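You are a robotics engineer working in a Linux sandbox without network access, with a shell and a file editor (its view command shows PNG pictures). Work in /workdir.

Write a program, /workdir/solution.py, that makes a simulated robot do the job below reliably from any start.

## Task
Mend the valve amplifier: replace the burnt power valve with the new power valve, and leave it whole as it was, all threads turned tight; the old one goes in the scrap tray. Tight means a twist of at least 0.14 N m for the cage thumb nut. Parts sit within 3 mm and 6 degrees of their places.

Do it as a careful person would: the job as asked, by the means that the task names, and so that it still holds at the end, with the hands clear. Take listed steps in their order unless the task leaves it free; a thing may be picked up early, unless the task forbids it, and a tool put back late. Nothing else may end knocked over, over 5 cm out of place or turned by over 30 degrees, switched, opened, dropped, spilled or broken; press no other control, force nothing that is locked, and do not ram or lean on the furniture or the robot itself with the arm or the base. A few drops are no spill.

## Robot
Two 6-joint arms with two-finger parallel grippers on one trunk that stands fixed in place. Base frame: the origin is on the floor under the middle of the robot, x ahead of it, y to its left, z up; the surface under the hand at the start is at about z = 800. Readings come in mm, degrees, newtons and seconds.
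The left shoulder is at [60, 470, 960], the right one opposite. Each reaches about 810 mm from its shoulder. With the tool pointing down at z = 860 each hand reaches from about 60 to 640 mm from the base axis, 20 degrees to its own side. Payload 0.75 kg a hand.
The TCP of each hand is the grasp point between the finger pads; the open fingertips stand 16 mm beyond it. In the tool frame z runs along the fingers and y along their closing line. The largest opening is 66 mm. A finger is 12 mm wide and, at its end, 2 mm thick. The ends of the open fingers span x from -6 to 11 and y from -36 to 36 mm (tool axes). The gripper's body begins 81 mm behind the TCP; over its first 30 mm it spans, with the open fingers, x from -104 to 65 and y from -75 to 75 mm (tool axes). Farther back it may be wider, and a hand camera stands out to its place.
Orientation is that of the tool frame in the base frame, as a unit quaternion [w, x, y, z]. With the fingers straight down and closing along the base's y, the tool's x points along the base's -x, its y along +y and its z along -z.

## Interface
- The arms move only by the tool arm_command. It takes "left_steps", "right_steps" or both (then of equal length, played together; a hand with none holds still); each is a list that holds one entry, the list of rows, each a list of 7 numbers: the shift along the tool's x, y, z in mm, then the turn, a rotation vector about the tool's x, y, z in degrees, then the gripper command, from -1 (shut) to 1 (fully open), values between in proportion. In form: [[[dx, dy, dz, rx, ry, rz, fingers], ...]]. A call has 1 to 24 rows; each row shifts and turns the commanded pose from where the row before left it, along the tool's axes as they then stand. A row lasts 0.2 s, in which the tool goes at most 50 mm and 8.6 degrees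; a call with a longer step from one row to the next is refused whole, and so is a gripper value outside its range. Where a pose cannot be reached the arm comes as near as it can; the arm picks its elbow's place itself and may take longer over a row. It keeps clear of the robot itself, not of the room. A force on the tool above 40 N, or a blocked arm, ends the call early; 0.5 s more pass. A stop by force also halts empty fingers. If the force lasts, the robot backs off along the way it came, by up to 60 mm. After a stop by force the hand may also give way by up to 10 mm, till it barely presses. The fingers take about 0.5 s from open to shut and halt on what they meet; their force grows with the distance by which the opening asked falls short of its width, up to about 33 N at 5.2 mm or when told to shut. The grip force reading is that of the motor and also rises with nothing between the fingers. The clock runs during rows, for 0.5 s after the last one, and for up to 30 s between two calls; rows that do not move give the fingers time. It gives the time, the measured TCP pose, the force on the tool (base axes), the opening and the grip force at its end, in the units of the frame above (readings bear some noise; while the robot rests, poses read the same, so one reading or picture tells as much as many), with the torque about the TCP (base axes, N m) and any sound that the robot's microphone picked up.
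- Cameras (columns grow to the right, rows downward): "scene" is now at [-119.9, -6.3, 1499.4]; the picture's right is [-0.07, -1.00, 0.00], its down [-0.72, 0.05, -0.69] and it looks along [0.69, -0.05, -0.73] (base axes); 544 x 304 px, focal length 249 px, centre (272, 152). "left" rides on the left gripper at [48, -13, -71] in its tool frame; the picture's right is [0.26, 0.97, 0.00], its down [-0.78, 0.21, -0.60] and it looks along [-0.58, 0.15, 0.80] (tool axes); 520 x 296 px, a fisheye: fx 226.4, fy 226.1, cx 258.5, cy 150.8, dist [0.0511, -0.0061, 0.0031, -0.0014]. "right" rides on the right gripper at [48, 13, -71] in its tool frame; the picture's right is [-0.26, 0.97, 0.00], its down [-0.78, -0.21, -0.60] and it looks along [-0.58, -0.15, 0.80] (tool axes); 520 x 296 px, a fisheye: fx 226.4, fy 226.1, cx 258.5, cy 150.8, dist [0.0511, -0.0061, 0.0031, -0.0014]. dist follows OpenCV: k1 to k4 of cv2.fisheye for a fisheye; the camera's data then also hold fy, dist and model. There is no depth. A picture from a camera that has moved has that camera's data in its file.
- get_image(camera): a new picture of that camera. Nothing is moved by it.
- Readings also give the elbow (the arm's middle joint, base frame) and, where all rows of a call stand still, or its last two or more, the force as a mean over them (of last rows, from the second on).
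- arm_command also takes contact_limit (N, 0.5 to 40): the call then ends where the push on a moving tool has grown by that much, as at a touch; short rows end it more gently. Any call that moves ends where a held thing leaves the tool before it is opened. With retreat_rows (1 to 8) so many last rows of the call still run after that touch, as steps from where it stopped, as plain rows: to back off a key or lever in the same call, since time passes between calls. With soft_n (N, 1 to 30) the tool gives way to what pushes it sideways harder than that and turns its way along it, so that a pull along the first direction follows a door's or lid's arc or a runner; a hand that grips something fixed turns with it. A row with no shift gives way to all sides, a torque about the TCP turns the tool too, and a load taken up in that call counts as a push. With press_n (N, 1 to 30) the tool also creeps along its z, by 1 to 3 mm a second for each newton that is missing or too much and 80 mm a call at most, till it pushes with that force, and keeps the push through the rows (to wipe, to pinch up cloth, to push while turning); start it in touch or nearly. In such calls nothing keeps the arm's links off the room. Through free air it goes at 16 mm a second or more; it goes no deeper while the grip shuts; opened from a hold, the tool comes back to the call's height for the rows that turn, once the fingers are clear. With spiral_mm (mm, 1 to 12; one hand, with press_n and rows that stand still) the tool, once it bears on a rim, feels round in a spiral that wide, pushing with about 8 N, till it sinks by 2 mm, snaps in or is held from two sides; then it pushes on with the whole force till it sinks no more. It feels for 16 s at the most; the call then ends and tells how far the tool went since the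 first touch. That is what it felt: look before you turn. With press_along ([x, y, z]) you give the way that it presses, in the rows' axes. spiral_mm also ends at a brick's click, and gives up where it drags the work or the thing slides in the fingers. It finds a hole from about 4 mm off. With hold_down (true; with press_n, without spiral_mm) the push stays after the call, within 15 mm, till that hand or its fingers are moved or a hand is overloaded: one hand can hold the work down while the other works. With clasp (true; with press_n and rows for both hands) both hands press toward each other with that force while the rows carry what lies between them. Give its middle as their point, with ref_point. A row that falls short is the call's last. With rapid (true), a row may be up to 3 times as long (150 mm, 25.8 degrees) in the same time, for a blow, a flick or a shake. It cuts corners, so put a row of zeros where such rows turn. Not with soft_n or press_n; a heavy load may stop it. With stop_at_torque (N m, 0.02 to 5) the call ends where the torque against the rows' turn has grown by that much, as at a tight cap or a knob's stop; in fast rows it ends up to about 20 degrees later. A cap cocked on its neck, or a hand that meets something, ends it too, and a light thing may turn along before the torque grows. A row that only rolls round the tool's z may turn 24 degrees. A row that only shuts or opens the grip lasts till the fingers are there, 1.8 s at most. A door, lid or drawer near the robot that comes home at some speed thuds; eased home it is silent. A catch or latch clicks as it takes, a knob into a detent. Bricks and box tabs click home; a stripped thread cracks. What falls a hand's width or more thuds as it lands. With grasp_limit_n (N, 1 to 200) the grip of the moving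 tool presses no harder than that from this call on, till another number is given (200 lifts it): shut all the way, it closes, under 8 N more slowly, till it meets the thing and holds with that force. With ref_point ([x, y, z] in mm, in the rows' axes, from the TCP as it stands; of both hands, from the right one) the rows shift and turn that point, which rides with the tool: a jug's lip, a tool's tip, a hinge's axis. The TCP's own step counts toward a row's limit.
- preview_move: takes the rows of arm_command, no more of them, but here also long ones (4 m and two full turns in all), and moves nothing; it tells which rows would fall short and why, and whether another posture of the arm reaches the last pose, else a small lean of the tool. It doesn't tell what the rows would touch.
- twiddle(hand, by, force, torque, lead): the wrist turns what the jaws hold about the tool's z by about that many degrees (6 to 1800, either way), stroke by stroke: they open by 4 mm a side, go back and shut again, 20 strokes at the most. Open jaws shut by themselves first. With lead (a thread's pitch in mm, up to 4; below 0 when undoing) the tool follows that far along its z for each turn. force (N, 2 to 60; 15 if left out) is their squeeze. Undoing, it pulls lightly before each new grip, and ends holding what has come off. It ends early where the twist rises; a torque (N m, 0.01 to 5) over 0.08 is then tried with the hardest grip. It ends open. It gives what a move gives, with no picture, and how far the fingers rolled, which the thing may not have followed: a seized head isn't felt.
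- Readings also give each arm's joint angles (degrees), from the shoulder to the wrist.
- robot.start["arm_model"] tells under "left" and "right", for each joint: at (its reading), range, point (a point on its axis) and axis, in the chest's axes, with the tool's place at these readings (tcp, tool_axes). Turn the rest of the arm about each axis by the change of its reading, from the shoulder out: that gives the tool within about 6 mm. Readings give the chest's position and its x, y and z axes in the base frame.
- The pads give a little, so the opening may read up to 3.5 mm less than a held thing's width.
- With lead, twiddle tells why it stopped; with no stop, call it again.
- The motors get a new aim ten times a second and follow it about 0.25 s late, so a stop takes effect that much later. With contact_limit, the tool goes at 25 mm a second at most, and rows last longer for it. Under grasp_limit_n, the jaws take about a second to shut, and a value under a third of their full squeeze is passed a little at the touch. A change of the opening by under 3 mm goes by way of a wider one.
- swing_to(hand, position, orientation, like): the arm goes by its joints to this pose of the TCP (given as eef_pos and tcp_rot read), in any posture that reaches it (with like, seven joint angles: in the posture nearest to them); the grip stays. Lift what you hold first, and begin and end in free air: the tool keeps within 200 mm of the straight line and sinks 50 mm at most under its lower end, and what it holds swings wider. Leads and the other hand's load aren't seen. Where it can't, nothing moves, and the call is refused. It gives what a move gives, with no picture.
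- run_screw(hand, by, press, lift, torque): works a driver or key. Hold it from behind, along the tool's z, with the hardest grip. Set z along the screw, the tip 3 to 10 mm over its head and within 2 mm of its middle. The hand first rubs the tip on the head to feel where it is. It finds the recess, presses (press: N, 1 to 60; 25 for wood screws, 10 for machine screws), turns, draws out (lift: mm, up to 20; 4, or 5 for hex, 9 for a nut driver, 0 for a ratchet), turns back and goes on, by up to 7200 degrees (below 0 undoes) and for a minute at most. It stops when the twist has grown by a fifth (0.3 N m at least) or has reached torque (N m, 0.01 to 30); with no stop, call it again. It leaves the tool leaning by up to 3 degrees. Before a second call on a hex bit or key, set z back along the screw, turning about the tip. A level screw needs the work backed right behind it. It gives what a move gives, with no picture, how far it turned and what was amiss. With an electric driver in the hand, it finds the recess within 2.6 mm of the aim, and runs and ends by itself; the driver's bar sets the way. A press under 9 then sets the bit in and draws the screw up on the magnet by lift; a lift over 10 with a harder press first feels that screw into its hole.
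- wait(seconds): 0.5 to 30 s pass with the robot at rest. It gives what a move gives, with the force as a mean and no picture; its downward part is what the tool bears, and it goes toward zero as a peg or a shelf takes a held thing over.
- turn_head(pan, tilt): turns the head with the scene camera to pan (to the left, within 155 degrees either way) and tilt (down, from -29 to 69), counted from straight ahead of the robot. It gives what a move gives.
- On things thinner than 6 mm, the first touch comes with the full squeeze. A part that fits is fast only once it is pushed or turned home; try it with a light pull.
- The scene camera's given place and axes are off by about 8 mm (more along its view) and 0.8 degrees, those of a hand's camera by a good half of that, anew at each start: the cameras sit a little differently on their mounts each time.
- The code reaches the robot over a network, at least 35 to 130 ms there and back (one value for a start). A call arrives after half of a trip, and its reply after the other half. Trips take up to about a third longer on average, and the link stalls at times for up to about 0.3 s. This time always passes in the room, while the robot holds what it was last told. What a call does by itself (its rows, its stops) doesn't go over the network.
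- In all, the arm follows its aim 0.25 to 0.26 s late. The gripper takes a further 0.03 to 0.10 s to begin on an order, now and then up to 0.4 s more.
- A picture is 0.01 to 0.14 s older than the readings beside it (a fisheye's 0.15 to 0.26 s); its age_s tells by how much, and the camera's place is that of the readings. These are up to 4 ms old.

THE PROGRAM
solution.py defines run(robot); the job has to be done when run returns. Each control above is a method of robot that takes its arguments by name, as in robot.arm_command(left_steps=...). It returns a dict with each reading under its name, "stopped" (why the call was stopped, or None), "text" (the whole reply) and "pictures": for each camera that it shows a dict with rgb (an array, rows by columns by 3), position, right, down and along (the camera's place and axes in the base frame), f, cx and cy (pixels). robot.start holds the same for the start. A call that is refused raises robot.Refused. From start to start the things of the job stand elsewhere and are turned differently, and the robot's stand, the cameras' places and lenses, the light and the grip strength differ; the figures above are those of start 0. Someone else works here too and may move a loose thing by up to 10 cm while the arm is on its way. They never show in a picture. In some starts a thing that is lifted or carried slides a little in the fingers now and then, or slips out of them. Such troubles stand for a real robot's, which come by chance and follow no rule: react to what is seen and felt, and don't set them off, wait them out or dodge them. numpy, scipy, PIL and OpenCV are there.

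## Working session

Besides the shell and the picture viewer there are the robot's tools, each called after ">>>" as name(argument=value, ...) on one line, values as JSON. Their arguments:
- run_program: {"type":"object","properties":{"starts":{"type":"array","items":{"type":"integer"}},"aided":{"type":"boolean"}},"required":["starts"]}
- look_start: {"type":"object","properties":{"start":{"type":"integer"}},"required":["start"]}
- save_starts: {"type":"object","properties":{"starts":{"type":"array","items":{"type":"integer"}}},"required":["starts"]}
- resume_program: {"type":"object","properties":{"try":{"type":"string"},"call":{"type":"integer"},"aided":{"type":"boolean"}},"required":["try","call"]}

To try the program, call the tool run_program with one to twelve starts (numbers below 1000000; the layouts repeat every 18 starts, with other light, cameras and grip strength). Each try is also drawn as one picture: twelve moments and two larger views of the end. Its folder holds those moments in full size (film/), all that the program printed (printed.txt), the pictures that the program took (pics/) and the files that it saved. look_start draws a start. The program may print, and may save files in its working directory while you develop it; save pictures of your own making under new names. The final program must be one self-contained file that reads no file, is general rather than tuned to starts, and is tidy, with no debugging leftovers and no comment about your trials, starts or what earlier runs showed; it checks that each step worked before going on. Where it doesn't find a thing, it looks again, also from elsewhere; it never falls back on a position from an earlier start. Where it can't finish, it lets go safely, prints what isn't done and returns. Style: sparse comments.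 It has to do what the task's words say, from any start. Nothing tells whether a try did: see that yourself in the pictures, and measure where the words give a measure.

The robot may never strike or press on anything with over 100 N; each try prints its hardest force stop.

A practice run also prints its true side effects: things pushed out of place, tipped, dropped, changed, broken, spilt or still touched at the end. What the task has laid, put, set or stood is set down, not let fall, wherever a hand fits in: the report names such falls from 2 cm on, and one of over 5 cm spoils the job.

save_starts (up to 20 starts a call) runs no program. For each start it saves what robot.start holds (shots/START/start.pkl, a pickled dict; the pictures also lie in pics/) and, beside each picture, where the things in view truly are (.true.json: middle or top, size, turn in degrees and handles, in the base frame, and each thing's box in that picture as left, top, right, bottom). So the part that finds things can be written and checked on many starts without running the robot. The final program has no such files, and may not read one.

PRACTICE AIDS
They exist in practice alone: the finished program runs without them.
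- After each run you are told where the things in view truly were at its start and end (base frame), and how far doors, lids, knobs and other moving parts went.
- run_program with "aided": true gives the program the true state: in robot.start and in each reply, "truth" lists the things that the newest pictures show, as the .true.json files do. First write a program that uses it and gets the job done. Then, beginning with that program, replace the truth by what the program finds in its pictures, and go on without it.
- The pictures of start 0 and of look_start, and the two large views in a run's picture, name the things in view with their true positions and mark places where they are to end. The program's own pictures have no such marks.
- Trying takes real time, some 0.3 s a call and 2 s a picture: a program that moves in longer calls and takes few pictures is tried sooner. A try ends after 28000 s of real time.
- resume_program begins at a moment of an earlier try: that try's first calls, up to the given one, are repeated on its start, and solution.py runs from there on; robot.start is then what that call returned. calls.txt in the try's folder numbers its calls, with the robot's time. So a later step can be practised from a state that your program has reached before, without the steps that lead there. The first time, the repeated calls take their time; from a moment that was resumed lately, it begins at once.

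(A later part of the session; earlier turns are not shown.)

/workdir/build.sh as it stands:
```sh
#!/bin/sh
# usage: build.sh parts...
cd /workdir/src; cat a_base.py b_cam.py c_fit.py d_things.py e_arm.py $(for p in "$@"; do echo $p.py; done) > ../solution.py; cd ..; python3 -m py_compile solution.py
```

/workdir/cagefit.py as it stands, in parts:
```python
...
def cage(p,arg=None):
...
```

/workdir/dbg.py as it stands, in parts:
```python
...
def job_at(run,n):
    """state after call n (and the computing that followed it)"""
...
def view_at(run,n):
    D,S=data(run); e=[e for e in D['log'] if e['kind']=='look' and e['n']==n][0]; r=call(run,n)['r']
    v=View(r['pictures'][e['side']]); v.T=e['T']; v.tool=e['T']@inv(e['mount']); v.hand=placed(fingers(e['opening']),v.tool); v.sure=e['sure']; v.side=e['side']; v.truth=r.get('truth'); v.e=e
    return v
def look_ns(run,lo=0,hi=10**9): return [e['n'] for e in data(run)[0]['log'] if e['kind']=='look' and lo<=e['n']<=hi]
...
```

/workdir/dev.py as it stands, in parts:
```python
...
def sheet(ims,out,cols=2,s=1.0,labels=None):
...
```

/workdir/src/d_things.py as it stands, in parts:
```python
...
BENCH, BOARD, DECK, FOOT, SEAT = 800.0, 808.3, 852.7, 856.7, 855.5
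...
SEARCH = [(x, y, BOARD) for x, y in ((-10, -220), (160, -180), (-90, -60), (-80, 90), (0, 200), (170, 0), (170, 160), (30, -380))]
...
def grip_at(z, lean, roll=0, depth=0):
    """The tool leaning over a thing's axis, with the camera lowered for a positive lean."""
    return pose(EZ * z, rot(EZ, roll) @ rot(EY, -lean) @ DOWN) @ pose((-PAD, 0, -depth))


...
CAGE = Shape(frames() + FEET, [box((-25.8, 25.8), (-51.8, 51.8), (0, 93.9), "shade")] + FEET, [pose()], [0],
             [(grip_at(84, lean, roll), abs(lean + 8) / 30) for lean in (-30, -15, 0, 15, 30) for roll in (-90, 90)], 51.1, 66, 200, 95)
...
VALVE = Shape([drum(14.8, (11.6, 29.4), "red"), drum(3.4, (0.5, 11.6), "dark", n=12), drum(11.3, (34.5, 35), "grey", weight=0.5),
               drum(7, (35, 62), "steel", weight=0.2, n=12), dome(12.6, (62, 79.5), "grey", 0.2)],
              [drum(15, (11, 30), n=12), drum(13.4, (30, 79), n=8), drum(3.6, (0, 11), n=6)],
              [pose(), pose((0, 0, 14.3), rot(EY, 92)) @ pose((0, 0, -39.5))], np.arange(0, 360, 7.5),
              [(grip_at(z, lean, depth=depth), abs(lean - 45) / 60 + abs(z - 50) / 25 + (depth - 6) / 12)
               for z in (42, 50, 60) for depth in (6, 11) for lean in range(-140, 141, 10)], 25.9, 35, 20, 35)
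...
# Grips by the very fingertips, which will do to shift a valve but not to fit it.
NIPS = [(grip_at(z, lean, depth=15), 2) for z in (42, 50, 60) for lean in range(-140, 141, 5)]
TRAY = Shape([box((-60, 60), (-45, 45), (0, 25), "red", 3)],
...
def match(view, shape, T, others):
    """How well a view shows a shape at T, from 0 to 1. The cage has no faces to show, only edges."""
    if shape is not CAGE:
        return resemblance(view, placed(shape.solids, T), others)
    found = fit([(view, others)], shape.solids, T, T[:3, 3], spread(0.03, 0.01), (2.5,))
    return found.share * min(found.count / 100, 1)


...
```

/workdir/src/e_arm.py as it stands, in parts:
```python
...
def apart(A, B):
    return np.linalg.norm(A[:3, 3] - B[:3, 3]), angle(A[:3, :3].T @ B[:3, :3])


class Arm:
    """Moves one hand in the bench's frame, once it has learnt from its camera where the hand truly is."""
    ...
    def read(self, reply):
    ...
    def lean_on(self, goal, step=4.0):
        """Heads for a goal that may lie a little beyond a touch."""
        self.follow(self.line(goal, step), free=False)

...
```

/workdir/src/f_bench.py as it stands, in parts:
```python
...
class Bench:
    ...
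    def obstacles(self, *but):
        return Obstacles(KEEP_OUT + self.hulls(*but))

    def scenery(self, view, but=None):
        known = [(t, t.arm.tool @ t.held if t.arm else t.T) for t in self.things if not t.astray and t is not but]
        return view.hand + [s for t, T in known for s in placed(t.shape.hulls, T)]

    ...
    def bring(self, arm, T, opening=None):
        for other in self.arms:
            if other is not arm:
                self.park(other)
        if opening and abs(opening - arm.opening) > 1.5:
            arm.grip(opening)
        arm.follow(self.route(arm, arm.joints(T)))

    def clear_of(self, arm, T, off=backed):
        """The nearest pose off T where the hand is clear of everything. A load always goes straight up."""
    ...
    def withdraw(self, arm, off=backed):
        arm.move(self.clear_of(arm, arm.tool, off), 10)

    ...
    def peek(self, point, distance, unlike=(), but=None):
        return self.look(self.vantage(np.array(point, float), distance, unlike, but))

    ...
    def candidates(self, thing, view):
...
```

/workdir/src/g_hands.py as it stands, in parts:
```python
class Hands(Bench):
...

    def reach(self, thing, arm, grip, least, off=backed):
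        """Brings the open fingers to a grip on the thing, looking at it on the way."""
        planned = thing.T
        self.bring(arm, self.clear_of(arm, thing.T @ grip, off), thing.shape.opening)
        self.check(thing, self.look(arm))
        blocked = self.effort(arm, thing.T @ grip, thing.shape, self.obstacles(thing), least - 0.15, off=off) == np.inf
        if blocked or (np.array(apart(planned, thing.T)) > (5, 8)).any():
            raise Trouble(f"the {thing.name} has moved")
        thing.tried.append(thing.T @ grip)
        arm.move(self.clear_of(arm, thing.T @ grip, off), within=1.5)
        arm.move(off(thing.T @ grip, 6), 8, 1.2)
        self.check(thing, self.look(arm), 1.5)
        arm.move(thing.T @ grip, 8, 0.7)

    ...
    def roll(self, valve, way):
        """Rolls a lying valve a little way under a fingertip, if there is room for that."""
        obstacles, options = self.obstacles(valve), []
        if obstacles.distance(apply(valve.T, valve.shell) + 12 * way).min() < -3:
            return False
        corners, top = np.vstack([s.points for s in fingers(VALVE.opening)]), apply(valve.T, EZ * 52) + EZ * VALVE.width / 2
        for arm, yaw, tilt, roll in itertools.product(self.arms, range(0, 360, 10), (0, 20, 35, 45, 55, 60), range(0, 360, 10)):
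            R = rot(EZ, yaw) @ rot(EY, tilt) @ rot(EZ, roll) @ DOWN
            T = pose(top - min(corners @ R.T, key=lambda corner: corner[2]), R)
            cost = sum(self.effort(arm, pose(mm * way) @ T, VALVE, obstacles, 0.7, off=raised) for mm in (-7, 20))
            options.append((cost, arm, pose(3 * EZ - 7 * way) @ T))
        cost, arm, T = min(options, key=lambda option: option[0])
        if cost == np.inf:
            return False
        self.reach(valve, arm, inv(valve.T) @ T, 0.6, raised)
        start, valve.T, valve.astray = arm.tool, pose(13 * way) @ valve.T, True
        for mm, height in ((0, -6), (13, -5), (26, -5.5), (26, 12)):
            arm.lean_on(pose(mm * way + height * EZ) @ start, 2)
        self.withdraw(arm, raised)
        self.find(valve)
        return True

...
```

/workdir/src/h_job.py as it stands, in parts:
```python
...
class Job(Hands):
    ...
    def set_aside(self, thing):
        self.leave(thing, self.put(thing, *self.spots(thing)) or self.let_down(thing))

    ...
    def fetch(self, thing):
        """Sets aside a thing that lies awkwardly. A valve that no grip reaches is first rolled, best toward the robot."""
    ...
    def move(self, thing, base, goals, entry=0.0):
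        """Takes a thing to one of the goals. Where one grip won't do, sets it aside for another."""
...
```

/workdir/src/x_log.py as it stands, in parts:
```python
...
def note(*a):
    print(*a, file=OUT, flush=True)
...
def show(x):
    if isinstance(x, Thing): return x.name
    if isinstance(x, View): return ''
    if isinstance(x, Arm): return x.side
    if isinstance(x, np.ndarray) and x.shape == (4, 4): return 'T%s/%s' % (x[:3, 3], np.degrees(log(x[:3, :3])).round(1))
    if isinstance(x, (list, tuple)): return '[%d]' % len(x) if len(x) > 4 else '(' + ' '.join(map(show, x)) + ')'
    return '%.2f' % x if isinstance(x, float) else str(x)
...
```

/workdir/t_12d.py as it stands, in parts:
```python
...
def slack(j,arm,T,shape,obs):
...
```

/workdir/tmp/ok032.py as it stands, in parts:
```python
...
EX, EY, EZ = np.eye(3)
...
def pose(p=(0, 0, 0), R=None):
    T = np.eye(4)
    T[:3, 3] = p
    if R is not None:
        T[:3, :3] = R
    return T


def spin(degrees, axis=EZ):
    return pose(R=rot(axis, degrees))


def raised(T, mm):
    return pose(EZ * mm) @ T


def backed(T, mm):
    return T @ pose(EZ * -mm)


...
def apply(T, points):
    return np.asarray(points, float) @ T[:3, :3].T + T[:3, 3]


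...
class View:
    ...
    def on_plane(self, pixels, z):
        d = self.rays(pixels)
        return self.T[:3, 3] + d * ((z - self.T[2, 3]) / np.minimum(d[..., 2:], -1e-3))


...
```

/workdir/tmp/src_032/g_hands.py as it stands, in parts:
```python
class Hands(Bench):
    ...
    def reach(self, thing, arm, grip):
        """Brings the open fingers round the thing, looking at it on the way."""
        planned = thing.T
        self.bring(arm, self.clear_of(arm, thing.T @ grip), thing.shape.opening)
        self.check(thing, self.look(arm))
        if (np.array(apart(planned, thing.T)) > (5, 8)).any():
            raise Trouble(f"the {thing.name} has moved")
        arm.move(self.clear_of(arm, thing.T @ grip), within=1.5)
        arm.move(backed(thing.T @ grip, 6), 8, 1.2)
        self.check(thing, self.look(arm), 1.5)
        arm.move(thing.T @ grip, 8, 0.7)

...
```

View /workdir/tmp/a.png

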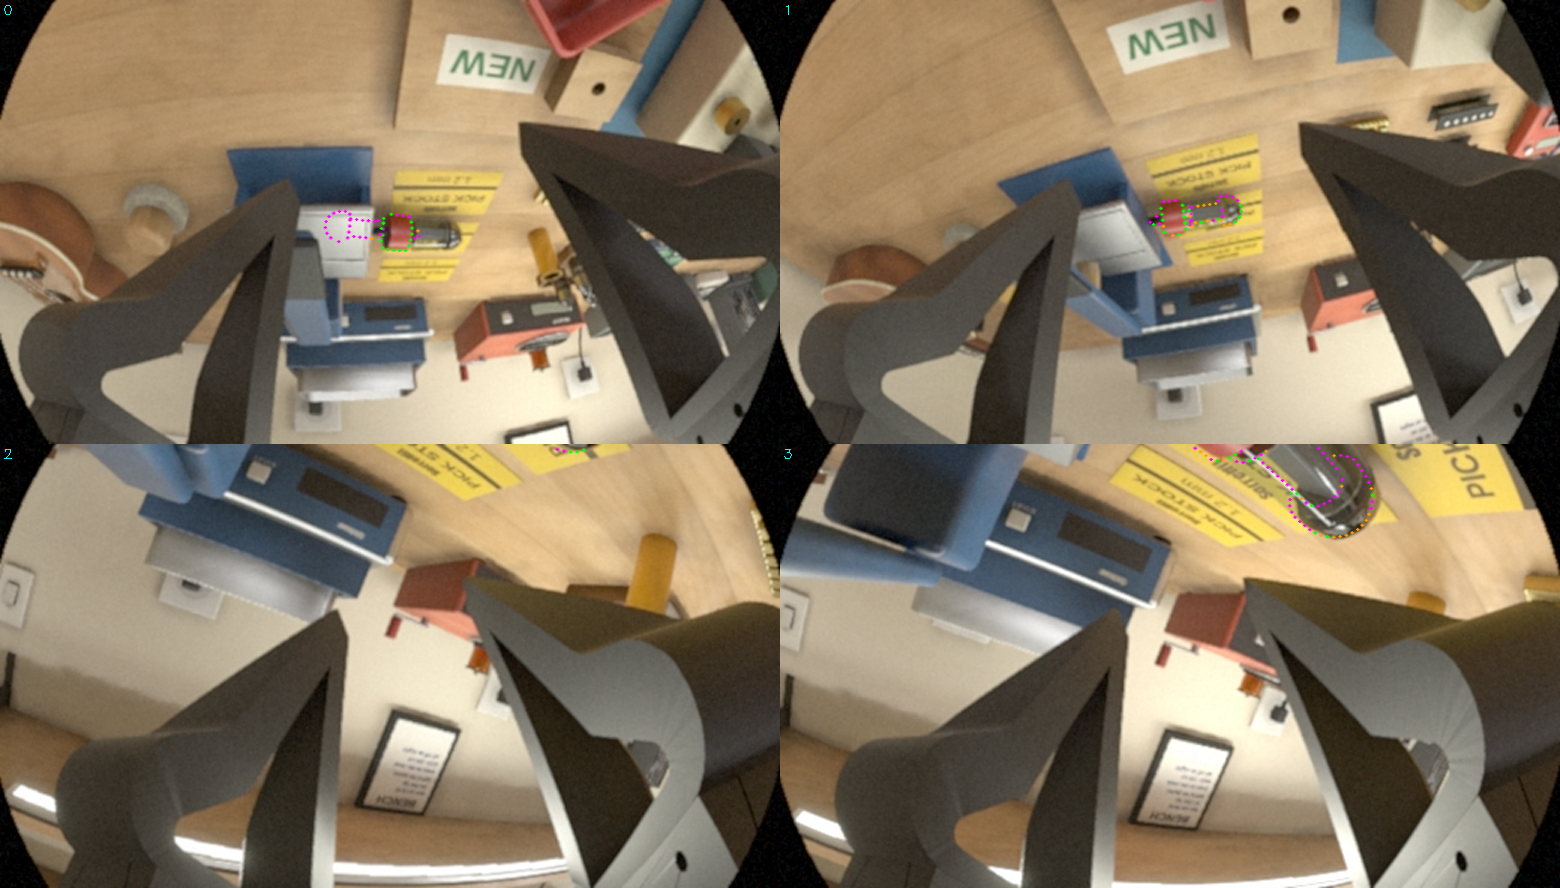

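```bash
cd /workdir && export OMP_NUM_THREADS=1 && python3 - <<'E'
p='src/g_hands.py'; s=open(p).read()
s=s.replace("def reach(self, thing, arm, grip, least, off=backed):","def reach(self, thing, arm, grip, least):")
s=s.replace("Brings the open fingers to a grip on the thing, looking","Brings the open fingers round the thing, looking")
s=s.replace("thing.T @ grip, off)","thing.T @ grip)").replace("least - 0.15, off=off)","least - 0.15)").replace("arm.move(off(thing.T @ grip, 6)","arm.move(backed(thing.T @ grip, 6)")
a=s.index("            options.append((cost, arm, pose(3"); b=s.index("        self.withdraw(arm, raised)")
s=s[:a]+'''            options.append((cost, arm, pose(-7 * way) @ T))
        cost, arm, T = min(options, key=lambda option: option[0])
        if cost == np.inf:
            return False
        self.bring(arm, self.clear_of(arm, T, raised), VALVE.opening)
        arm.move(raised(T, 5), 8, 0.8)
        valve.T, valve.astray = pose(13 * way) @ valve.T, True
        for mm, height in ((0, -3), (13, -2), (26, -2.5), (26, 15)):
            arm.lean_on(pose(mm * way + height * EZ) @ T, 2)
'''+s[b:]
open(p,'w').write(s)
E
cat > src/x_trace.py <<'E'


_lean = Arm.lean_on
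def lean(self, goal, step=4.0):
    _lean(self, goal, step); note('  [%d] lean' % self.robot.n, 'off', (self.tool - goal)[:3, 3], 'F', self.force)
Arm.lean_on = lean
E
./build.sh f_bench g_hands h_job x_log x_trace
```

```text
(no output)
```

>>> resume_program(try="032_start390", call=331)

```text
start 390: the program ran to its end; ended at 1227 s after 178 calls; force stops 0; side effects: none; picture: runs/037_start390/film.png
truly, at the start (base frame, mm): valve cage middle [455.0, 180.0, 900.0], turned -90.0 degrees; power valve middle [455.0, 207.0, 895.0], turned -90.0 degrees; power valve middle [674.0, -59.0, 815.0], turned -9.0 degrees; cage thumb nut middle [455.0, 268.0, 864.0], turned -90.0 degrees; cage thumb nut middle [455.0, 92.0, 864.0], turned -90.0 degrees; burnt power valve middle [455.0, 153.0, 895.0], turned -90.0 degrees; scrap tray top [427.0, -31.0, 813.0], turned 47.0 degrees; scrap tray middle [427.0, -31.0, 821.0], turned 47.0 degrees; valve amplifier middle [475.0, 180.0, 854.0], turned -90.0 degrees; amplifier service board middle [460.0, 180.0, 812.0], turned -90.0 degrees; pick punch lever middle [653.0, -150.0, 880.0], turned to -0.0 degrees (shut 0.0, open 10.0); plastic card middle [640.0, -40.0, 801.0], turned -89.0 degrees; guitar bridge middle [630.0, 75.0, 806.0], turned -90.0 degrees
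truly, at the end (base frame, mm): valve cage middle [460.0, 360.0, 856.0], turned 0.0 degrees; power valve middle [454.0, 207.0, 895.0], turned -90.0 degrees; power valve middle [454.0, 153.0, 895.0], turned -87.0 degrees; cage thumb nut middle [491.0, 269.0, 860.0], turned 21.0 degrees; cage thumb nut middle [490.0, 92.0, 860.0], turned -27.0 degrees; burnt power valve middle [425.0, -31.0, 828.0], turned -21.0 degrees; scrap tray top [427.0, -31.0, 813.0], turned 47.0 degrees; valve amplifier middle [474.0, 180.0, 854.0], turned -90.0 degrees
truly, parts that move: pick punch lever turns from 0 (shut) to 10 (open) degrees: -0 at the start, -0 to -0 on the way, -0 at the end; ultrasonic cleaner start button slides from 0 (shut) to 3 (open) mm: -0 at the start, -0 to -0 on the way, -0 at the end; top spares drawers spares drawer slides from 0 (shut) to 328 (open) mm: 0 at the start, 0 to 0 on the way, 0 at the end
trouble: the new valve is out of reach
trouble: the new valve has moved
trouble: the new valve needs another grip
```

```bash
cd /workdir && grep -v ' look ' runs/037_start390/notes.txt | sed 's/  */ /g' | cut -c1-170
```

```text
== [331] t=0 step 8 fit the new valve
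 [338] confirm(new valve) -> True T=T[ 212.68 -277.88 815.06]/[-60.2 77.5 58.2]
 [338] find(new valve) -> None T=T[ 212.68 -277.88 815.06]/[-60.2 77.5 58.2]
 [338] plan(new valve amplifier) -> None T=T[ 212.68 -277.88 815.06]/[-60.2 77.5 58.2]
 [338] plan(new valve board) -> None T=T[ 212.68 -277.88 815.06]/[-60.2 77.5 58.2]
 [344] lean off [1.23 1.74 3.67] F [-1.5 -1.1 0.6]
 [345] lean off [0.89 0.98 2.69] F [ 4.8 4.8 -0.8]
 [346] lean off [1.95 0.86 4.88] F [4.2 4.7 0.1]
 [347] lean off [-0.79 -0.4 -4.48] F [ 5. 4.9 -1.9]
 [355] confirm(new valve) -> True T=T[ 202.45 -274.82 814.54]/[-63.7 73.5 62.7]
 [355] find(new valve) -> None T=T[ 202.45 -274.82 814.54]/[-63.7 73.5 62.7]
 [355] roll(new valve) -> True T=T[ 202.45 -274.82 814.54]/[-63.7 73.5 62.7]
 [355] plan(new valve board) -> None T=T[ 202.45 -274.82 814.54]/[-63.7 73.5 62.7]
 [368] lean off [ 1.37 -0.82 2.81] F [-2.3 -3.3 2.8]
 [369] lean off [ 1.45 -1.17 2.85] F [ 5. 3.8 -1.5]
 [370] lean off [0.94 0.62 3.72] F [ 4.4 5.1 -1.7]
 [371] lean off [-0.2 -0.05 -0.53] F [ 4.4 3.8 -2.6]
 [379] confirm(new valve) -> True T=T[ 185.91 -271.02 816.41]/[-60.8 78.5 57.7]
 [379] find(new valve) -> None T=T[ 185.91 -271.02 816.41]/[-60.8 78.5 57.7]
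 [379] roll(new valve) -> True T=T[ 185.91 -271.02 816.41]/[-60.8 78.5 57.7]
 [379] plan(new valve board) -> None T=T[ 185.91 -271.02 816.41]/[-60.8 78.5 57.7]
 [390] lean off [0.19 0.34 3.61] F [-2.2 -1.7 4.8]
 [391] lean off [ 0.1 -0.67 3.86] F [ 5.5 4.3 -0.8]
 [392] lean off [-0.24 0.41 4.58] F [ 4.8 3.6 -1.3]
 [393] lean off [-0.21 0.58 4.12] F [-0.5 0.4 -1.7]
 [401] confirm(new valve) -> True T=T[ 173.64 -270.05 815.31]/[-60.5 77.5 57.5]
 [401] find(new valve) -> None T=T[ 173.64 -270.05 815.31]/[-60.5 77.5 57.5]
 [401] roll(new valve) -> True T=T[ 173.64 -270.05 815.31]/[-60.5 77.5 57.5]
 [401] plan(new valve board) -> None T=T[ 173.64 -270.05 815.31]/[-60.5 77.5 57.5]
 [409] lean off [1.42 1.84 4.27] F [-3.8 -4.2 2.2]
 [410] lean off [0.36 3.16 8.01] F [ 4.8 4.3 -2. ]
 [411] lean off [1.3 1.2 7.27] F [ 3.4 3.2 -2.2]
 [412] lean off [1.85 1.01 8.43] F [ 4.1 4.1 -2. ]
 [420] confirm(new valve) -> True T=T[ 173.11 -269.78 813.55]/[-60.5 78.2 57.8]
 [420] find(new valve) -> None T=T[ 173.11 -269.78 813.55]/[-60.5 78.2 57.8]
 [420] roll(new valve) -> True T=T[ 173.11 -269.78 813.55]/[-60.5 78.2 57.8]
 [420] plan(new valve board) -> None T=T[ 173.11 -269.78 813.55]/[-60.5 78.2 57.8]
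 [420] roll(new valve) -> False T=T[ 173.11 -269.78 813.55]/[-60.5 78.2 57.8]
 [420] roll(new valve) -> False T=T[ 173.11 -269.78 813.55]/[-60.5 78.2 57.8]
 [422] recover() -> None
== [422] t=1051 step 8 fit the new valve
 [428] confirm(new valve) -> True T=T[ 172.67 -269.32 816.17]/[-59.2 77.3 57.4]
 [428] find(new valve) -> None T=T[ 172.67 -269.32 816.17]/[-59.2 77.3 57.4]
 [428] plan(new valve amplifier) -> None T=T[ 172.67 -269.32 816.17]/[-59.2 77.3 57.4]
 [428] plan(new valve board) -> (right T[-15.22 0. 39.97]/[ 0. 70. 0.] T[ 172.67 -269.32 816.17]/[-77.4 51.9 29. ] 0.45) T=T[ 172.67 -269.32 816.17]/[-59.2 77.3 57.4]
 [431] check(new valve ) -> None T=T[ 172.79 -269.01 816.22]/[-78.5 50.4 30.8] fit 45 0.6 slid 0.56 [0.38 0.56]
 [433] recover() -> None
== [433] t=1084 step 8 fit the new valve
 [433] plan(new valve amplifier) -> None T=T[ 172.79 -269.01 816.22]/[-78.5 50.4 30.8]
 [433] plan(new valve board) -> (right T[-15.22 0. 47.97]/[ 0. 70. 0.] T[ 172.79 -269.01 816.22]/[-78.5 50.4 30.8] 0.45) T=T[ 172.79 -269.01 816.22]/[-78.5 50.4 30.8]
 [435] check(new valve ) -> None T=T[ 172.7 -268.93 816.16]/[-78.8 50. 31.4] fit 43 0.53 slid 0.58 [0.2 0.18]
 [442] check(new valve 1.50) -> None T=T[ 172.84 -268.86 816.14]/[-79.2 49.6 31.9] fit 59 0.44 slid 0.43 [0.63 1.05]
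 [447] close(new valve right) -> None held=T[-15.5 0.09 47.72]/[ 0.4 70.2 -0.2] F [ 0. -0.1 -0.3] o 25.5
 [448] lean off [1.53 1.8 7.58] F [ 6.1 6.6 -1.8]
 [450] check_held(new valve) -> held=T[-15.55 0.06 47.85]/[ 0.4 70.2 -0.2] F [-0.8 -1.2 0. ] o 25.3 fit 76 0.62 slid 0.66 [0.23 1.08]
 [453] check_held(new valve) -> held=T[-15.64 0.07 48. ]/[ 0.4 70.2 -0.2] F [-2.5 -1.8 -1.5] o 25.3 fit 77 0.72 slid 0.74 [0.66 0.18]
 [457] check_held(new valve) -> held=T[-15.71 0.09 48.13]/[ 0.4 70.2 -0.2] F [-0.9 -0.8 -1.2] o 25.5 fit 81 0.72 slid 0.74 [0.6 0.23]
 [459] lean off [-0.19 0.26 1.53] F [-1. -0.9 0.6]
 [460] lean off [0. 0.32 2.89] F [-3.4 -1.7 5.6]
 [460] lower(new valve 4) -> 0.91 held=T[-15.71 0.09 48.13]/[ 0.4 70.2 -0.2] F [-3.4 -1.7 5.6] o 25.5
 [461] put(new valve board) -> right T=T[ -5.52 -420. 815.68]/[ 121.5 -16. -117.3]
 [463] check(new valve ) -> None T=T[ -5.73 -417.53 815.6 ]/[ 121.4 -15.9 -117.3] fit 54 0.71 slid 0.7 [0.08 0.27]
 [465] recover() -> None
== [465] t=1144 step 8 fit the new valve
 [465] plan(new valve amplifier) -> (right T[-2.48 0. 56.38]/[ 0. 130. 0.] T[ -5.73 -417.53 815.6 ]/[ 129.4 0. -125.1] 1.00) T=T[ -5.73 -417.53 815.6 ]/[ 121.4 -15.9 -117
 [467] check(new valve ) -> None T=T[ -5.67 -417.63 815.59]/[-129.1 0.3 125.1] fit 35 0.49 slid 0.51 [0.5 0.28]
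 [470] check(new valve 1.50) -> None T=T[ -5.74 -417.61 815.5 ]/[-129. 0.3 125.2] fit 50 0.5 slid 0.51 [0.67 1.91]
 [474] close(new valve right) -> None held=T[-2.52 0. 55.91]/[ -0. 130.1 -0.1] F [0.1 0.7 0.6] o 25.5
 [475] lean off [1.08 0.49 1.83] F [-0.3 0.1 -3.6]
 [477] check_held(new valve) -> held=T[-2.53 0.06 55.87]/[ -0. 130.2 -0.1] F [ 0.1 -1. -0.9] o 25.5 fit 86 0.65 slid 0.63 [0.12 0.04]
 [480] check_held(new valve) -> held=T[-2.51 0.09 55.88]/[ -0. 130.1 -0.1] F [0.5 0.1 0.5] o 25.5 fit 46 0.44 slid 0.45 [1.32 0.7 ]
 [491] check_held(new valve) -> held=T[-2.53 0.07 55.84]/[ -0. 130.1 -0.1] F [0.1 0.6 0.1] o 25.5 fit 49 0.47 slid 0.47 [0.46 0.07]
 [494] lean off [-0.5 -0.31 -2.46] F [-0.8 -0.8 0.4]
 [495] lean off [-0.74 0.26 0.05] F [ 0.6 0.1 -1.5]
 [496] lean off [-0.57 0.14 1.71] F [ 3.3 4. -1.3]
 [497] lean off [-0.09 0.59 4.5 ] F [-4.4 -6.5 -0.9]
 [498] lean off [-0.09 0.41 -0.49] F [0.6 0.7 1.7]
 [499] lean off [0.17 0.56 2.39] F [-1.3 -3.4 -2.7]
 [500] lean off [-0.07 1.28 9.41] F [ 2.9 1. -0.5]
 [501] lean off [0.7 0.86 4.43] F [-2.9 -3.9 2.9]
 [502] SOUND snap
 [502] lean off [0.44 0.98 5.47] F [-4.7 -8. 7.9]
 [502] lower(new valve 15) -> 0.48 held=T[-2.53 0.07 55.84]/[ -0. 130.1 -0.1] F [-4.7 -8. 7.9] o 25.5
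 [502] goes_in(new valve 11) -> True held=T[-2.53 0.07 55.84]/[ -0. 130.1 -0.1]
 [503] put(new valve amplifier 11) -> right T=T[ -0.26 -27.28 855.5 ]/[ 0. 0. 60.4]
 [505] check(new valve ) -> None T=T[ -0.25 -27.25 855.51]/[-0. -0. 60.4] fit 48 0.64 slid 0.64 [0.24 0. ]
 [507] recover() -> None
calls 509 cpu 104.686237411 clock 1227.0
```

```bash
cd /workdir && export OMP_NUM_THREADS=1 && cat > t_12g.py <<'E'
from t_12d import *
def one(n):
    j=job_at('037_start390',n); v=j.new; obs=j.obstacles(v); arm=j.arms[1]; o=[f'{n} {apply(v.T,EZ*20)} {apply(v.T,EZ*66)}']
    for depth,op in ((11,35),(15,35),(15,31),(18,35),(20,35)):
        sh=VALVE._replace(opening=op); c=[]
        for z in (42,50,60):
            for lean in range(-140,141,5):
                g=grip_at(z,lean,depth=depth)
                for turn in VALVE.turns:
                    T=v.T@spin(turn)@g
                    if T[0,2]>0.2 and T[2,2]<-0.3:
                        s=slack(j,arm,T,sh,obs)
                        if s>-1: c.append((round(float(s),2),z,lean,turn))
        c.sort(reverse=True); o.append(f'   {depth} {op} n={sum(x[0]>.45 for x in c)} {[(a,b,c_,float(d)) for a,b,c_,d in c[:3]]}')
    return '\n'.join(o)
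print('\n'.join(Pool(2).map(one,(355,379,401,420,428))))
E
time python3 t_12g.py
```

```text
355 [ 205.35 -255.03  814.29] [ 211.99 -209.52  813.7 ]
   11 35 n=0 []
   15 35 n=0 [(-0.61, 60, 120, 322.5)]
   15 31 n=0 [(-0.22, 50, 110, 315.0), (-0.38, 60, 120, 322.5), (-0.4, 42, 105, 315.0)]
   18 35 n=0 [(0.16, 60, 110, 315.0), (-0.11, 60, 115, 315.0), (-0.38, 60, 120, 315.0)]
   20 35 n=0 [(0.26, 60, 110, 315.0), (-0.39, 42, 100, 307.5), (-0.52, 60, 120, 315.0)]
379 [ 190.75 -251.65  815.19] [ 201.86 -207.1   812.36]
   11 35 n=0 []
   15 35 n=0 [(-0.48, 50, 115, 322.5), (-0.53, 42, 115, 322.5), (-0.63, 60, 130, 330.0)]
   15 31 n=0 [(-0.02, 50, 115, 322.5), (-0.02, 42, 110, 315.0), (-0.22, 60, 120, 322.5)]
   18 35 n=0 [(0.43, 42, 110, 315.0), (0.13, 50, 110, 315.0), (-0.11, 50, 115, 322.5)]
   20 35 n=2 [(1.22, 50, 110, 315.0), (0.47, 60, 115, 315.0), (0.38, 42, 110, 315.0)]
401 [ 178.57 -250.69  814.36] [ 189.89 -206.16  812.19]
   11 35 n=0 []
   15 35 n=0 [(-0.09, 60, 120, 330.0), (-0.32, 60, 125, 330.0), (-0.4, 50, 120, 330.0)]
   15 31 n=0 [(0.27, 42, 110, 322.5), (0.04, 50, 115, 322.5), (-0.18, 50, 120, 322.5)]
   18 35 n=3 [(1.16, 50, 110, 322.5), (0.58, 42, 110, 322.5), (0.47, 60, 115, 322.5)]
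   20 35 n=6 [(1.47, 50, 110, 322.5), (1.39, 60, 115, 322.5), (1.35, 42, 105, 315.0)]
420 [ 177.99 -250.42  812.48] [ 189.2  -205.87  810.01]
   11 35 n=0 []
   15 35 n=0 [(-0.59, 60, 130, 337.5), (-0.67, 42, 115, 330.0)]
   15 31 n=0 [(-0.46, 50, 120, 330.0), (-0.59, 60, 130, 337.5), (-0.61, 42, 115, 330.0)]
   18 35 n=0 [(-0.05, 42, 110, 322.5), (-0.1, 60, 125, 330.0), (-0.35, 60, 120, 330.0)]
   20 35 n=2 [(0.87, 50, 110, 322.5), (0.73, 42, 110, 322.5), (0.09, 60, 115, 322.5)]
428 [ 177.86 -250.02  815.53] [ 189.81 -205.62  814.04]
   11 35 n=0 [(-0.18, 60, 130, 15.0), (-0.56, 42, 115, 7.5), (-0.91, 50, 120, 7.5)]
   15 35 n=1 [(0.51, 42, 110, 0.0), (0.27, 50, 110, 0.0), (0.2, 50, 115, 0.0)]
   15 31 n=5 [(1.1, 60, 115, 0.0), (0.86, 42, 105, 352.5), (0.64, 42, 110, 352.5)]
   18 35 n=8 [(1.47, 50, 110, 0.0), (1.38, 60, 115, 0.0), (1.37, 42, 105, 352.5)]
   20 35 n=10 [(1.49, 50, 110, 0.0), (1.41, 42, 105, 352.5), (1.4, 60, 115, 0.0)]
real	0m11.992s
user	0m19.186s
sys	0m0.325s
```

```bash
cd /workdir && export OMP_NUM_THREADS=1 && python3 - <<'E'
p='src/d_things.py'; s=open(p).read()
s=s.replace("NIPS = [(grip_at(z, lean, depth=15), 2) for z in (42, 50, 60) for lean in range(-140, 141, 5)]","NIPS = [(grip_at(z, lean, depth=depth), depth / 8) for z in (42, 50, 60) for depth in (15, 18) for lean in range(-140, 141, 5)]")
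open(p,'w').write(s)
p='src/g_hands.py'; s=open(p).read()
s=s.replace("apply(valve.T, valve.shell) + 12 * way).min() < -3","apply(valve.T, valve.shell) + 12 * way + 3 * EZ).min() < -3")
s=s.replace("((0, -3), (13, -2), (26, -2.5), (26, 15))","((0, -5), (12, -5), (24, -5), (24, 15))").replace("pose(13 * way) @ valve.T","pose(12 * way) @ valve.T")
open(p,'w').write(s)
E
cat > src/x_exp15.py <<'E'


NIPS = [(grip_at(z, lean, depth=depth), depth / 8) for z in (42, 50, 60) for depth in (21,) for lean in range(-140, 141, 5)]
def _run(robot):
    job = Job(robot); job.new.astray = False
    job.fetch(job.new); job.set_aside(job.new)
E
echo '["037_start390", 379, 9]' > resume.json; ./build.sh f_bench g_hands h_job x_log x_trace x_exp15
```

```text
(no output)
```

>>> resume_program(try="037_start390", call=379)

```text
start 390: the program ran to its end; ended at 999 s after 36 calls; force stops 0; side effects: none; picture: runs/038_start390/film.png
truly, at the start (base frame, mm): valve cage middle [455.0, 180.0, 900.0], turned -90.0 degrees; power valve middle [455.0, 207.0, 895.0], turned -90.0 degrees; power valve middle [674.0, -59.0, 815.0], turned -9.0 degrees; cage thumb nut middle [455.0, 268.0, 864.0], turned -90.0 degrees; cage thumb nut middle [455.0, 92.0, 864.0], turned -90.0 degrees; burnt power valve middle [455.0, 153.0, 895.0], turned -90.0 degrees; scrap tray top [427.0, -31.0, 813.0], turned 47.0 degrees; scrap tray middle [427.0, -31.0, 821.0], turned 47.0 degrees; valve amplifier middle [475.0, 180.0, 854.0], turned -90.0 degrees; amplifier service board middle [460.0, 180.0, 812.0], turned -90.0 degrees; pick punch lever middle [653.0, -150.0, 880.0], turned to -0.0 degrees (shut 0.0, open 10.0); plastic card middle [640.0, -40.0, 801.0], turned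 -89.0 degrees; guitar bridge middle [630.0, 75.0, 806.0], turned -90.0 degrees
truly, at the end (base frame, mm): valve cage middle [460.0, 360.0, 856.0], turned 0.0 degrees; power valve middle [454.0, 206.0, 895.0], turned -90.0 degrees; power valve middle [412.0, -229.0, 815.0], turned 90.0 degrees; cage thumb nut middle [491.0, 269.0, 860.0], turned 21.0 degrees; cage thumb nut middle [489.0, 92.0, 860.0], turned -27.0 degrees; burnt power valve middle [432.0, -33.0, 828.0], turned -21.0 degrees; scrap tray top [427.0, -31.0, 813.0], turned 47.0 degrees; scrap tray middle [427.0, -31.0, 821.0], turned 47.0 degrees; felt polishing pad middle [650.0, -280.0, 820.0], turned -90.0 degrees; pick punch lever middle [653.0, -150.0, 880.0], turned to -0.0 degrees (shut 0.0, open 10.0); plastic card middle [634.0, -43.0, 801.0], turned -88.0 degrees; pick punch middle [685.0, -150.0, 837.0], turned -90.0 degrees; top spares drawers spares drawer middle [551.0, -330.0, 558.0], slid to 0.0 (shut 0.0, open 328.0); plastic card middle [705.0, -40.0, 800.0], turned -91.0 degrees; wax tin middle [760.0, -285.0, 810.0], turned -90.0 degrees; guitar bridge middle [630.0, 75.0, 806.0], turned -90.0 degrees
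truly, parts that move: pick punch lever turns from 0 (shut) to 10 (open) degrees: -0 at the start, -0 to -0 on the way, -0 at the end; top spares drawers spares drawer slides from 0 (shut) to 328 (open) mm: 0 at the start, 0 to 0 on the way, 0 at the end
new)
                        ~~~~~~~~~~~~~^^^^^^^^^
  File "solution.py", line 1331, in set_aside
    self.leave(thing, self.put(thing, *self.spots(thing)) or self.let_down(thing))
    ~~~~~~~~~~^^^^^^^^^^^^^^^^^^^^^^^^^^^^^^^^^^^^^^^^^^^^^^^^^^^^^^^^^^^^^^^^^^^^
  File "solution.py", line 1335, in leave
    self.check(thing, self.look(arm))
    ~~~~~~~~~~^^^^^^^^^^^^^^^^^^^^^^^
  File "solution.py", line 1638, in g
    r = f(self, *a, **k)
  File "solution.py", line 1123, in check
    raise Trouble(f"the {thing.name} is not where it was")
<run_path>.Trouble: the new valve is not where it was
```

```bash
cd /workdir && grep -v ' look ' runs/038_start390/notes.txt | sed 's/  */ /g' | cut -c1-170
```

```text
 [379] plan(new valve board) -> (right T[-20.43 0. 54.12]/[ 0. 65. 0.] T[ 185.91 -271.02 816.41]/[-82. 46.8 24. ] 1.00) T=T[ 185.91 -271.02 816.41]/[-60.8 78.5 57.7]
 [382] check(new valve ) -> None T=T[ 185.95 -270.09 816.42]/[-82.2 46.6 24.3] fit 33 0.37 slid 0.32 [2.97 4.55]
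 [387] check(new valve 1.50) -> None T=T[ 186.49 -270.25 816.49]/[-82.9 45.5 25.7] fit 39 0.42 slid 0.39 [1.49 4.06]
 [399] close(new valve right) -> None held=T[-19.28 0.08 54.1 ]/[-0.1 64.7 -0.4] F [5.7 5.6 2.1] o 25.5
 [400] lean off [-0.08 0.1 0.49] F [-0.9 -0.6 -2.5]
 [402] check_held(new valve) -> held=T[-17.03 0.12 55.53]/[-0.1 65.3 -0.3] F [-4.1 -3.3 -0.7] o 25.5 fit 19 0.23 slid 0.44 [2.06 0.62]
 [405] check_held(new valve) -> held=T[-17.07 0.21 55.56]/[-0.1 65.4 -0.3] F [-1.6 -1.1 -0.9] o 25.5 fit 46 0.56 slid 0.68 [1.52 1.59]
 [408] check_held(new valve) -> held=T[-17.11 0.31 55.6 ]/[-0.1 65.4 -0.3] F [ 0.3 1.1 -0.3] o 25.5 fit 49 0.59 slid 0.69 [1.59 2.08]
 [410] lean off [1.09 0.4 1.64] F [0.3 1. 1.5]
 [411] lean off [0.82 0.18 1.99] F [-1.3 -0.8 3. ]
 [412] lean off [1.12 0.42 3.77] F [-1.5 -2.1 6.6]
 [412] lower(new valve 4) -> 0.21 held=T[-17.11 0.31 55.6 ]/[-0.1 65.4 -0.3] F [-1.5 -2.1 6.6] o 25.5
 [413] put(new valve board) -> right T=T[ -5.52 -420. 815.68]/[ 121.5 -16. -117.3]
 [415] check !! Trouble('the new valve is not where it was')
Traceback (most recent call last):
 File "solution.py", line 1656, in run
 _run(p)
 ~~~~^^^
 File "solution.py", line 1674, in _run
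 job.fetch(job.new); job.set_aside(job.new)
 ~~~~~~~~~~~~~^^^^^^^^^
 File "solution.py", line 1331, in set_aside
 self.leave(thing, self.put(thing, *self.spots(thing)) or self.let_down(thing))
 ~~~~~~~~~~^^^^^^^^^^^^^^^^^^^^^^^^^^^^^^^^^^^^^^^^^^^^^^^^^^^^^^^^^^^^^^^^^^^^
 File "solution.py", line 1335, in leave
 self.check(thing, self.look(arm))
 ~~~~~~~~~~^^^^^^^^^^^^^^^^^^^^^^^
 File "solution.py", line 1638, in g
 r = f(self, *a, **k)
 File "solution.py", line 1123, in check
 raise Trouble(f"the {thing.name} is not where it was")
<run_path>.Trouble: the new valve is not where it was

calls 415 cpu 9.557049731 clock 998.8
```

```bash
cd /workdir && export OMP_NUM_THREADS=1 && cat > src/x_exp16.py <<'E'


def _run(robot):
    job = Job(robot); T0 = job.cage.T; note('cage', show(T0))
    for k, (dx, dy, yaw) in enumerate(((60, -50, 20), (-40, 70, -10), (30, 30, 0), (-70, -20, 40))):
        job.cage.T = pose((dx, dy, 0)) @ T0 @ spin(yaw); job.cage.astray = True
        for _ in range(2):
            seen = [] if _ == 0 else [view.T[:3, 2]]
            view = job.peek(apply(job.cage.T, job.cage.centre) , 280, seen, job.cage)
        job.cage.T = T0
    for point in SEARCH:
        if np.linalg.norm(np.subtract(point, T0[:3, 3])) < 200:
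            job.peek(point, 280, [], job.cage)
    for _ in range(3):
        view = job.peek(apply(T0, job.cage.centre), 270, [view.T[:3, 2]], job.cage)
E
for r in 243 320; do grep -m3 "put(cage" runs/032_start$r/notes.txt | cut -c1-150; done; echo '["032_start243", 336]' > resume.json; ./build.sh f_bench g_hands h_job x_log x_exp16
```

```text
  [264] put(cage board 0.00) -> left T=T[  5.  180.  808.3]/[ 0.  0. 90.]
  [363] put(cage amplifier 9.20) -> left T=T[ -1.4    0.22 852.7 ]/[ 0.   0.  -0.9]
  [271] put(cage board 0.00) -> right T=T[   0. -440.  800.]/[ 0.  0. 90.]
  [378] put(cage amplifier 9.20) -> right T=T[ -0.48   0.34 852.7 ]/[0.  0.  0.6]
```

>>> resume_program(try="032_start243", call=336)

```text
start 243: the program ran to its end; ended at 844 s after 30 calls; force stops 0; side effects: none; picture: runs/039_start243/film.png
truly, at the start (base frame, mm): valve cage middle [355.0, 180.0, 900.0], turned -90.0 degrees; power valve middle [355.0, 207.0, 895.0], turned -90.0 degrees; power valve middle [521.0, 14.0, 815.0], turned 27.0 degrees; cage thumb nut middle [355.0, 268.0, 864.0], turned -90.0 degrees; cage thumb nut middle [355.0, 92.0, 864.0], turned -90.0 degrees; burnt power valve middle [355.0, 153.0, 895.0], turned -90.0 degrees; scrap tray top [320.0, -20.0, 813.0], turned -90.0 degrees; scrap tray middle [320.0, -20.0, 821.0], turned -90.0 degrees; valve amplifier middle [375.0, 180.0, 854.0], turned -90.0 degrees; amplifier service board middle [360.0, 180.0, 812.0], turned -90.0 degrees; pick punch lever middle [553.0, -150.0, 880.0], turned to -0.0 degrees (shut 0.0, open 10.0); plastic card middle [540.0, -40.0, 801.0], turned -89.0 degrees; guitar bridge middle [530.0, 75.0, 806.0], turned -90.0 degrees; cell tester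 middle [550.0, 330.0, 814.0], turned -90.0 degrees; pickup bobbin middle [525.0, 190.0, 807.0], turned -87.0 degrees; jack plug middle [518.0, 450.0, 807.0], turned -90.0 degrees
truly, at the end (base frame, mm): valve cage middle [359.0, 360.0, 856.0], turned 0.0 degrees; power valve middle [354.0, 207.0, 895.0], turned -91.0 degrees; power valve middle [353.0, 153.0, 895.0], turned -21.0 degrees; cage thumb nut middle [390.0, 268.0, 860.0], turned -3.0 degrees; cage thumb nut middle [387.0, 92.0, 860.0], turned -46.0 degrees; burnt power valve middle [317.0, -22.0, 828.0], turned -1.0 degrees; scrap tray top [321.0, -21.0, 813.0], turned -90.0 degrees; cell tester middle [550.0, 330.0, 814.0], turned -90.0 degrees; valve amplifier middle [373.0, 180.0, 854.0], turned -91.0 degrees; cell tester test button middle [577.0, 302.0, 824.0], slid to -0.0 (shut 0.0, open 3.0); jack plug middle [518.0, 450.0, 807.0], turned -90.0 degrees; pickup bobbin middle [525.0, 190.0, 807.0], turned -87.0 degrees; amplifier service board middle [360.0, 180.0, 812.0], turned -90.0 degrees; jack plug middle [518.0, 490.0, 807.0], turned -90.0 degrees; pickup bobbin middle [575.0, 190.0, 807.0], turned -88.0 degrees; rechargeable cell middle [638.0, 300.0, 811.0], turned -90.0 degrees
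truly, parts that move: pick punch lever turns from 0 (shut) to 10 (open) degrees: -0 at the start, -0 to -0 on the way, -0 at the end; cell tester test button slides from 0 (shut) to 3 (open) mm: -0 at the start, -0 to -0 on the way, -0 at the end
```

```bash
cd /workdir && echo '["032_start320", 342]' > resume.json
```

```text
(no output)
```

>>> resume_program(try="032_start320", call=342)

```text
start 320: the program ran to its end; ended at 885 s after 26 calls; force stops 0; side effects: none; picture: runs/040_start320/film.png
truly, at the start (base frame, mm): valve cage middle [355.0, 30.0, 900.0], turned -90.0 degrees; power valve middle [355.0, 57.0, 895.0], turned -90.0 degrees; power valve middle [271.0, -18.0, 824.0], turned 16.0 degrees; cage thumb nut middle [355.0, 118.0, 864.0], turned -90.0 degrees; cage thumb nut middle [355.0, -58.0, 864.0], turned -90.0 degrees; burnt power valve middle [355.0, 3.0, 895.0], turned -90.0 degrees; scrap tray top [320.0, -170.0, 813.0], turned -90.0 degrees; valve amplifier middle [375.0, 30.0, 854.0], turned -90.0 degrees; scrap tray middle [320.0, -170.0, 821.0], turned -90.0 degrees; amplifier service board middle [360.0, 30.0, 812.0], turned -90.0 degrees; pickup bobbin middle [525.0, 40.0, 807.0], turned -87.0 degrees; guitar bridge middle [530.0, -75.0, 806.0], turned -90.0 degrees; cell tester middle [550.0, 180.0, 814.0], turned -90.0 degrees; plastic card middle [540.0, -190.0, 801.0], turned -89.0 degrees; pick punch lever middle [553.0, -300.0, 880.0], turned to -0.0 degrees (shut 0.0, open 10.0); pickup bobbin middle [575.0, 40.0, 807.0], turned -88.0 degrees
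truly, at the end (base frame, mm): valve cage middle [356.0, -409.0, 847.0], turned 0.0 degrees; power valve middle [354.0, 57.0, 895.0], turned -89.0 degrees; power valve middle [354.0, 3.0, 895.0], turned 57.0 degrees; cage thumb nut middle [389.0, 118.0, 860.0], turned -68.0 degrees; cage thumb nut middle [392.0, -57.0, 860.0], turned 104.0 degrees; burnt power valve middle [326.0, -170.0, 827.0], turned -179.0 degrees; scrap tray top [320.0, -170.0, 813.0], turned -90.0 degrees; pick punch lever middle [553.0, -300.0, 880.0], turned to -0.0 degrees (shut 0.0, open 10.0); felt polishing pad middle [550.0, -430.0, 820.0], turned -90.0 degrees; pick punch middle [585.0, -300.0, 837.0], turned -90.0 degrees; wax tin middle [660.0, -435.0, 810.0], turned -90.0 degrees; plastic card middle [540.0, -190.0, 801.0], turned -89.0 degrees; plastic card middle [605.0, -190.0, 801.0], turned -91.0 degrees; ukulele middle [730.0, -610.0, 831.0], turned -90.0 degrees; scrap tray middle [320.0, -170.0, 821.0], turned -90.0 degrees; plastic card middle [670.0, -190.0, 801.0], turned -92.0 degrees
truly, parts that move: pick punch lever turns from 0 (shut) to 10 (open) degrees: -0 at the start, -0 to -0 on the way, -0 at the end; ultrasonic cleaner power switch turns from -7 (shut) to 7 (open) degrees: -7 at the start, -7 to -7 on the way, -7 at the end; ultrasonic cleaner start button slides from 0 (shut) to 3 (open) mm: -0 at the start, -0 to -0 on the way, -0 at the end
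```

```bash
cd /workdir && export OMP_NUM_THREADS=1 && rm resume.json && python3 - <<'E'
from dbg import *
ims=[]
for run in ('039_start243','040_start320'):
    ns=look_ns(run); print(ns)
    ims+=[(255*(view_at(run,n).rgb/255)**0.8).astype(np.uint8) for n in ns[::2][:6]]
sheet(ims,'a.png',3)
E
cat > t_cage2.py <<'E'
from dbg import *
import time
from multiprocessing import Pool
V=[(r,n) for r in ('039_start243','040_start320') for n in look_ns(r)]
def one(a):
    run,n=a; j=job_at(run,n); v=view_at(run,n); T0=job_at(run,look_ns(run)[-1]).cage.T; t0=time.time(); j.cage.T=T0; oth=j.scenery(v,j.cage)
    j.cage.astray=True
    S=j.candidates(j.cage,v)
    return f'{run[-3:]} {n} el{v.T[2,2]:.1f} off {np.linalg.norm(v.on_plane(v.c,DECK)[:2]-T0[:2,3]):.0f} true {match(v,CAGE,T0,oth):.2f} | '+' '.join('%.2f (%.0f,%.0f)'%(s,*apart(T,T0)) for s,T in S[:6])+' %.0fs\n'%(time.time()-t0)
if __name__=='__main__': print(''.join(Pool(2).map(one,V,1)))
E
python3 t_cage2.py
```

```text
[340, 342, 344, 346, 348, 350, 352, 354, 356, 358, 360, 362, 364, 366]
[346, 348, 350, 352, 354, 356, 358, 360, 362, 364, 366, 368]
243 340 el-0.7 off 67 true 0.77 | 0.76 (0,0) 0.75 (0,0) 2s
243 342 el-0.7 off 80 true 0.78 | 0.76 (0,0) 0.76 (0,0) 0.75 (0,0) 2s
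243 344 el-0.7 off 88 true 0.51 | 0.55 (1,0) 0.54 (1,0) 0.54 (1,0) 0.54 (1,0) 2s
243 346 el-0.7 off 88 true 0.84 | 0.84 (0,0) 0.84 (0,0) 0.84 (0,0) 0.83 (0,0) 3s
243 348 el-0.7 off 42 true 0.80 | 0.80 (0,0) 0.80 (0,0) 0.79 (0,0) 0.79 (0,0) 0.79 (0,0) 3s
243 350 el-0.8 off 48 true 0.57 | 0.62 (1,0) 0.62 (1,0) 0.62 (1,0) 0.61 (1,0) 3s
243 352 el-0.7 off 62 true 0.33 | 0.40 (1,1) 0.38 (1,0) 0.36 (1,1) 0.32 (1,1) 2s
243 354 el-0.7 off 72 true 0.76 | 0.75 (1,0) 0.75 (1,0) 0.75 (1,0) 0.75 (1,0) 2s
243 356 el-0.7 off 160 true 0.68 | 0.75 (1,0) 0.74 (1,0) 2s
243 358 el-0.7 off 20 true 0.79 | 0.77 (0,0) 0.77 (0,0) 0.77 (0,0) 2s
243 360 el-0.7 off 147 true 0.70 |  2s
243 362 el-0.7 off 5 true 0.57 | 0.55 (0,0) 0.53 (0,0) 2s
243 364 el-0.7 off 6 true 0.82 | 0.85 (1,0) 0.85 (1,0) 2s
243 366 el-0.9 off 9 true 0.56 | 0.73 (1,0) 0.73 (1,0) 2s
320 346 el-0.7 off 82 true 0.72 | 0.72 (0,0) 0.70 (0,0) 0.70 (0,0) 2s
320 348 el-0.7 off 80 true 0.53 | 0.65 (1,0) 0.64 (1,0) 2s
320 350 el-0.7 off 87 true 0.61 | 0.60 (1,0) 0.60 (1,0) 0.58 (1,0) 0.57 (1,0) 0.57 (1,0) 2s
320 352 el-0.7 off 83 true 0.86 | 0.86 (1,0) 0.86 (1,0) 0.86 (1,0) 0.86 (1,0) 0.84 (1,0) 2s
320 354 el-0.7 off 51 true 0.83 | 0.85 (1,0) 0.85 (0,0) 0.84 (1,0) 0.83 (1,0) 0.56 (28,1) 2s
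320 356 el-0.7 off 49 true 0.35 | 0.36 (0,0) 0.36 (0,0) 0.36 (0,0) 2s
320 358 el-0.8 off 65 true 0.54 | 0.53 (0,0) 0.53 (0,0) 0.52 (0,0) 0.52 (0,0) 0.52 (0,0) 3s
320 360 el-0.8 off 67 true 0.91 | 0.91 (0,0) 0.91 (0,0) 0.90 (0,0) 0.88 (0,0) 2s
320 362 el-0.7 off 106 true 0.88 | 0.90 (1,0) 0.90 (1,0) 0.89 (1,0) 0.89 (1,0) 0.88 (1,0) 2s
320 364 el-0.7 off 9 true 0.44 | 0.48 (0,0) 0.46 (0,0) 0.44 (0,0) 0.43 (0,0) 2s
320 366 el-0.8 off 8 true 0.84 | 0.84 (0,0) 0.83 (0,0) 0.83 (0,0) 0.60 (20,0) 0.60 (20,0) 2s
320 368 el-0.7 off 6 true 0.48 | 0.49 (0,0) 0.48 (0,0) 0.48 (0,0) 0.47 (0,0) 3s
```

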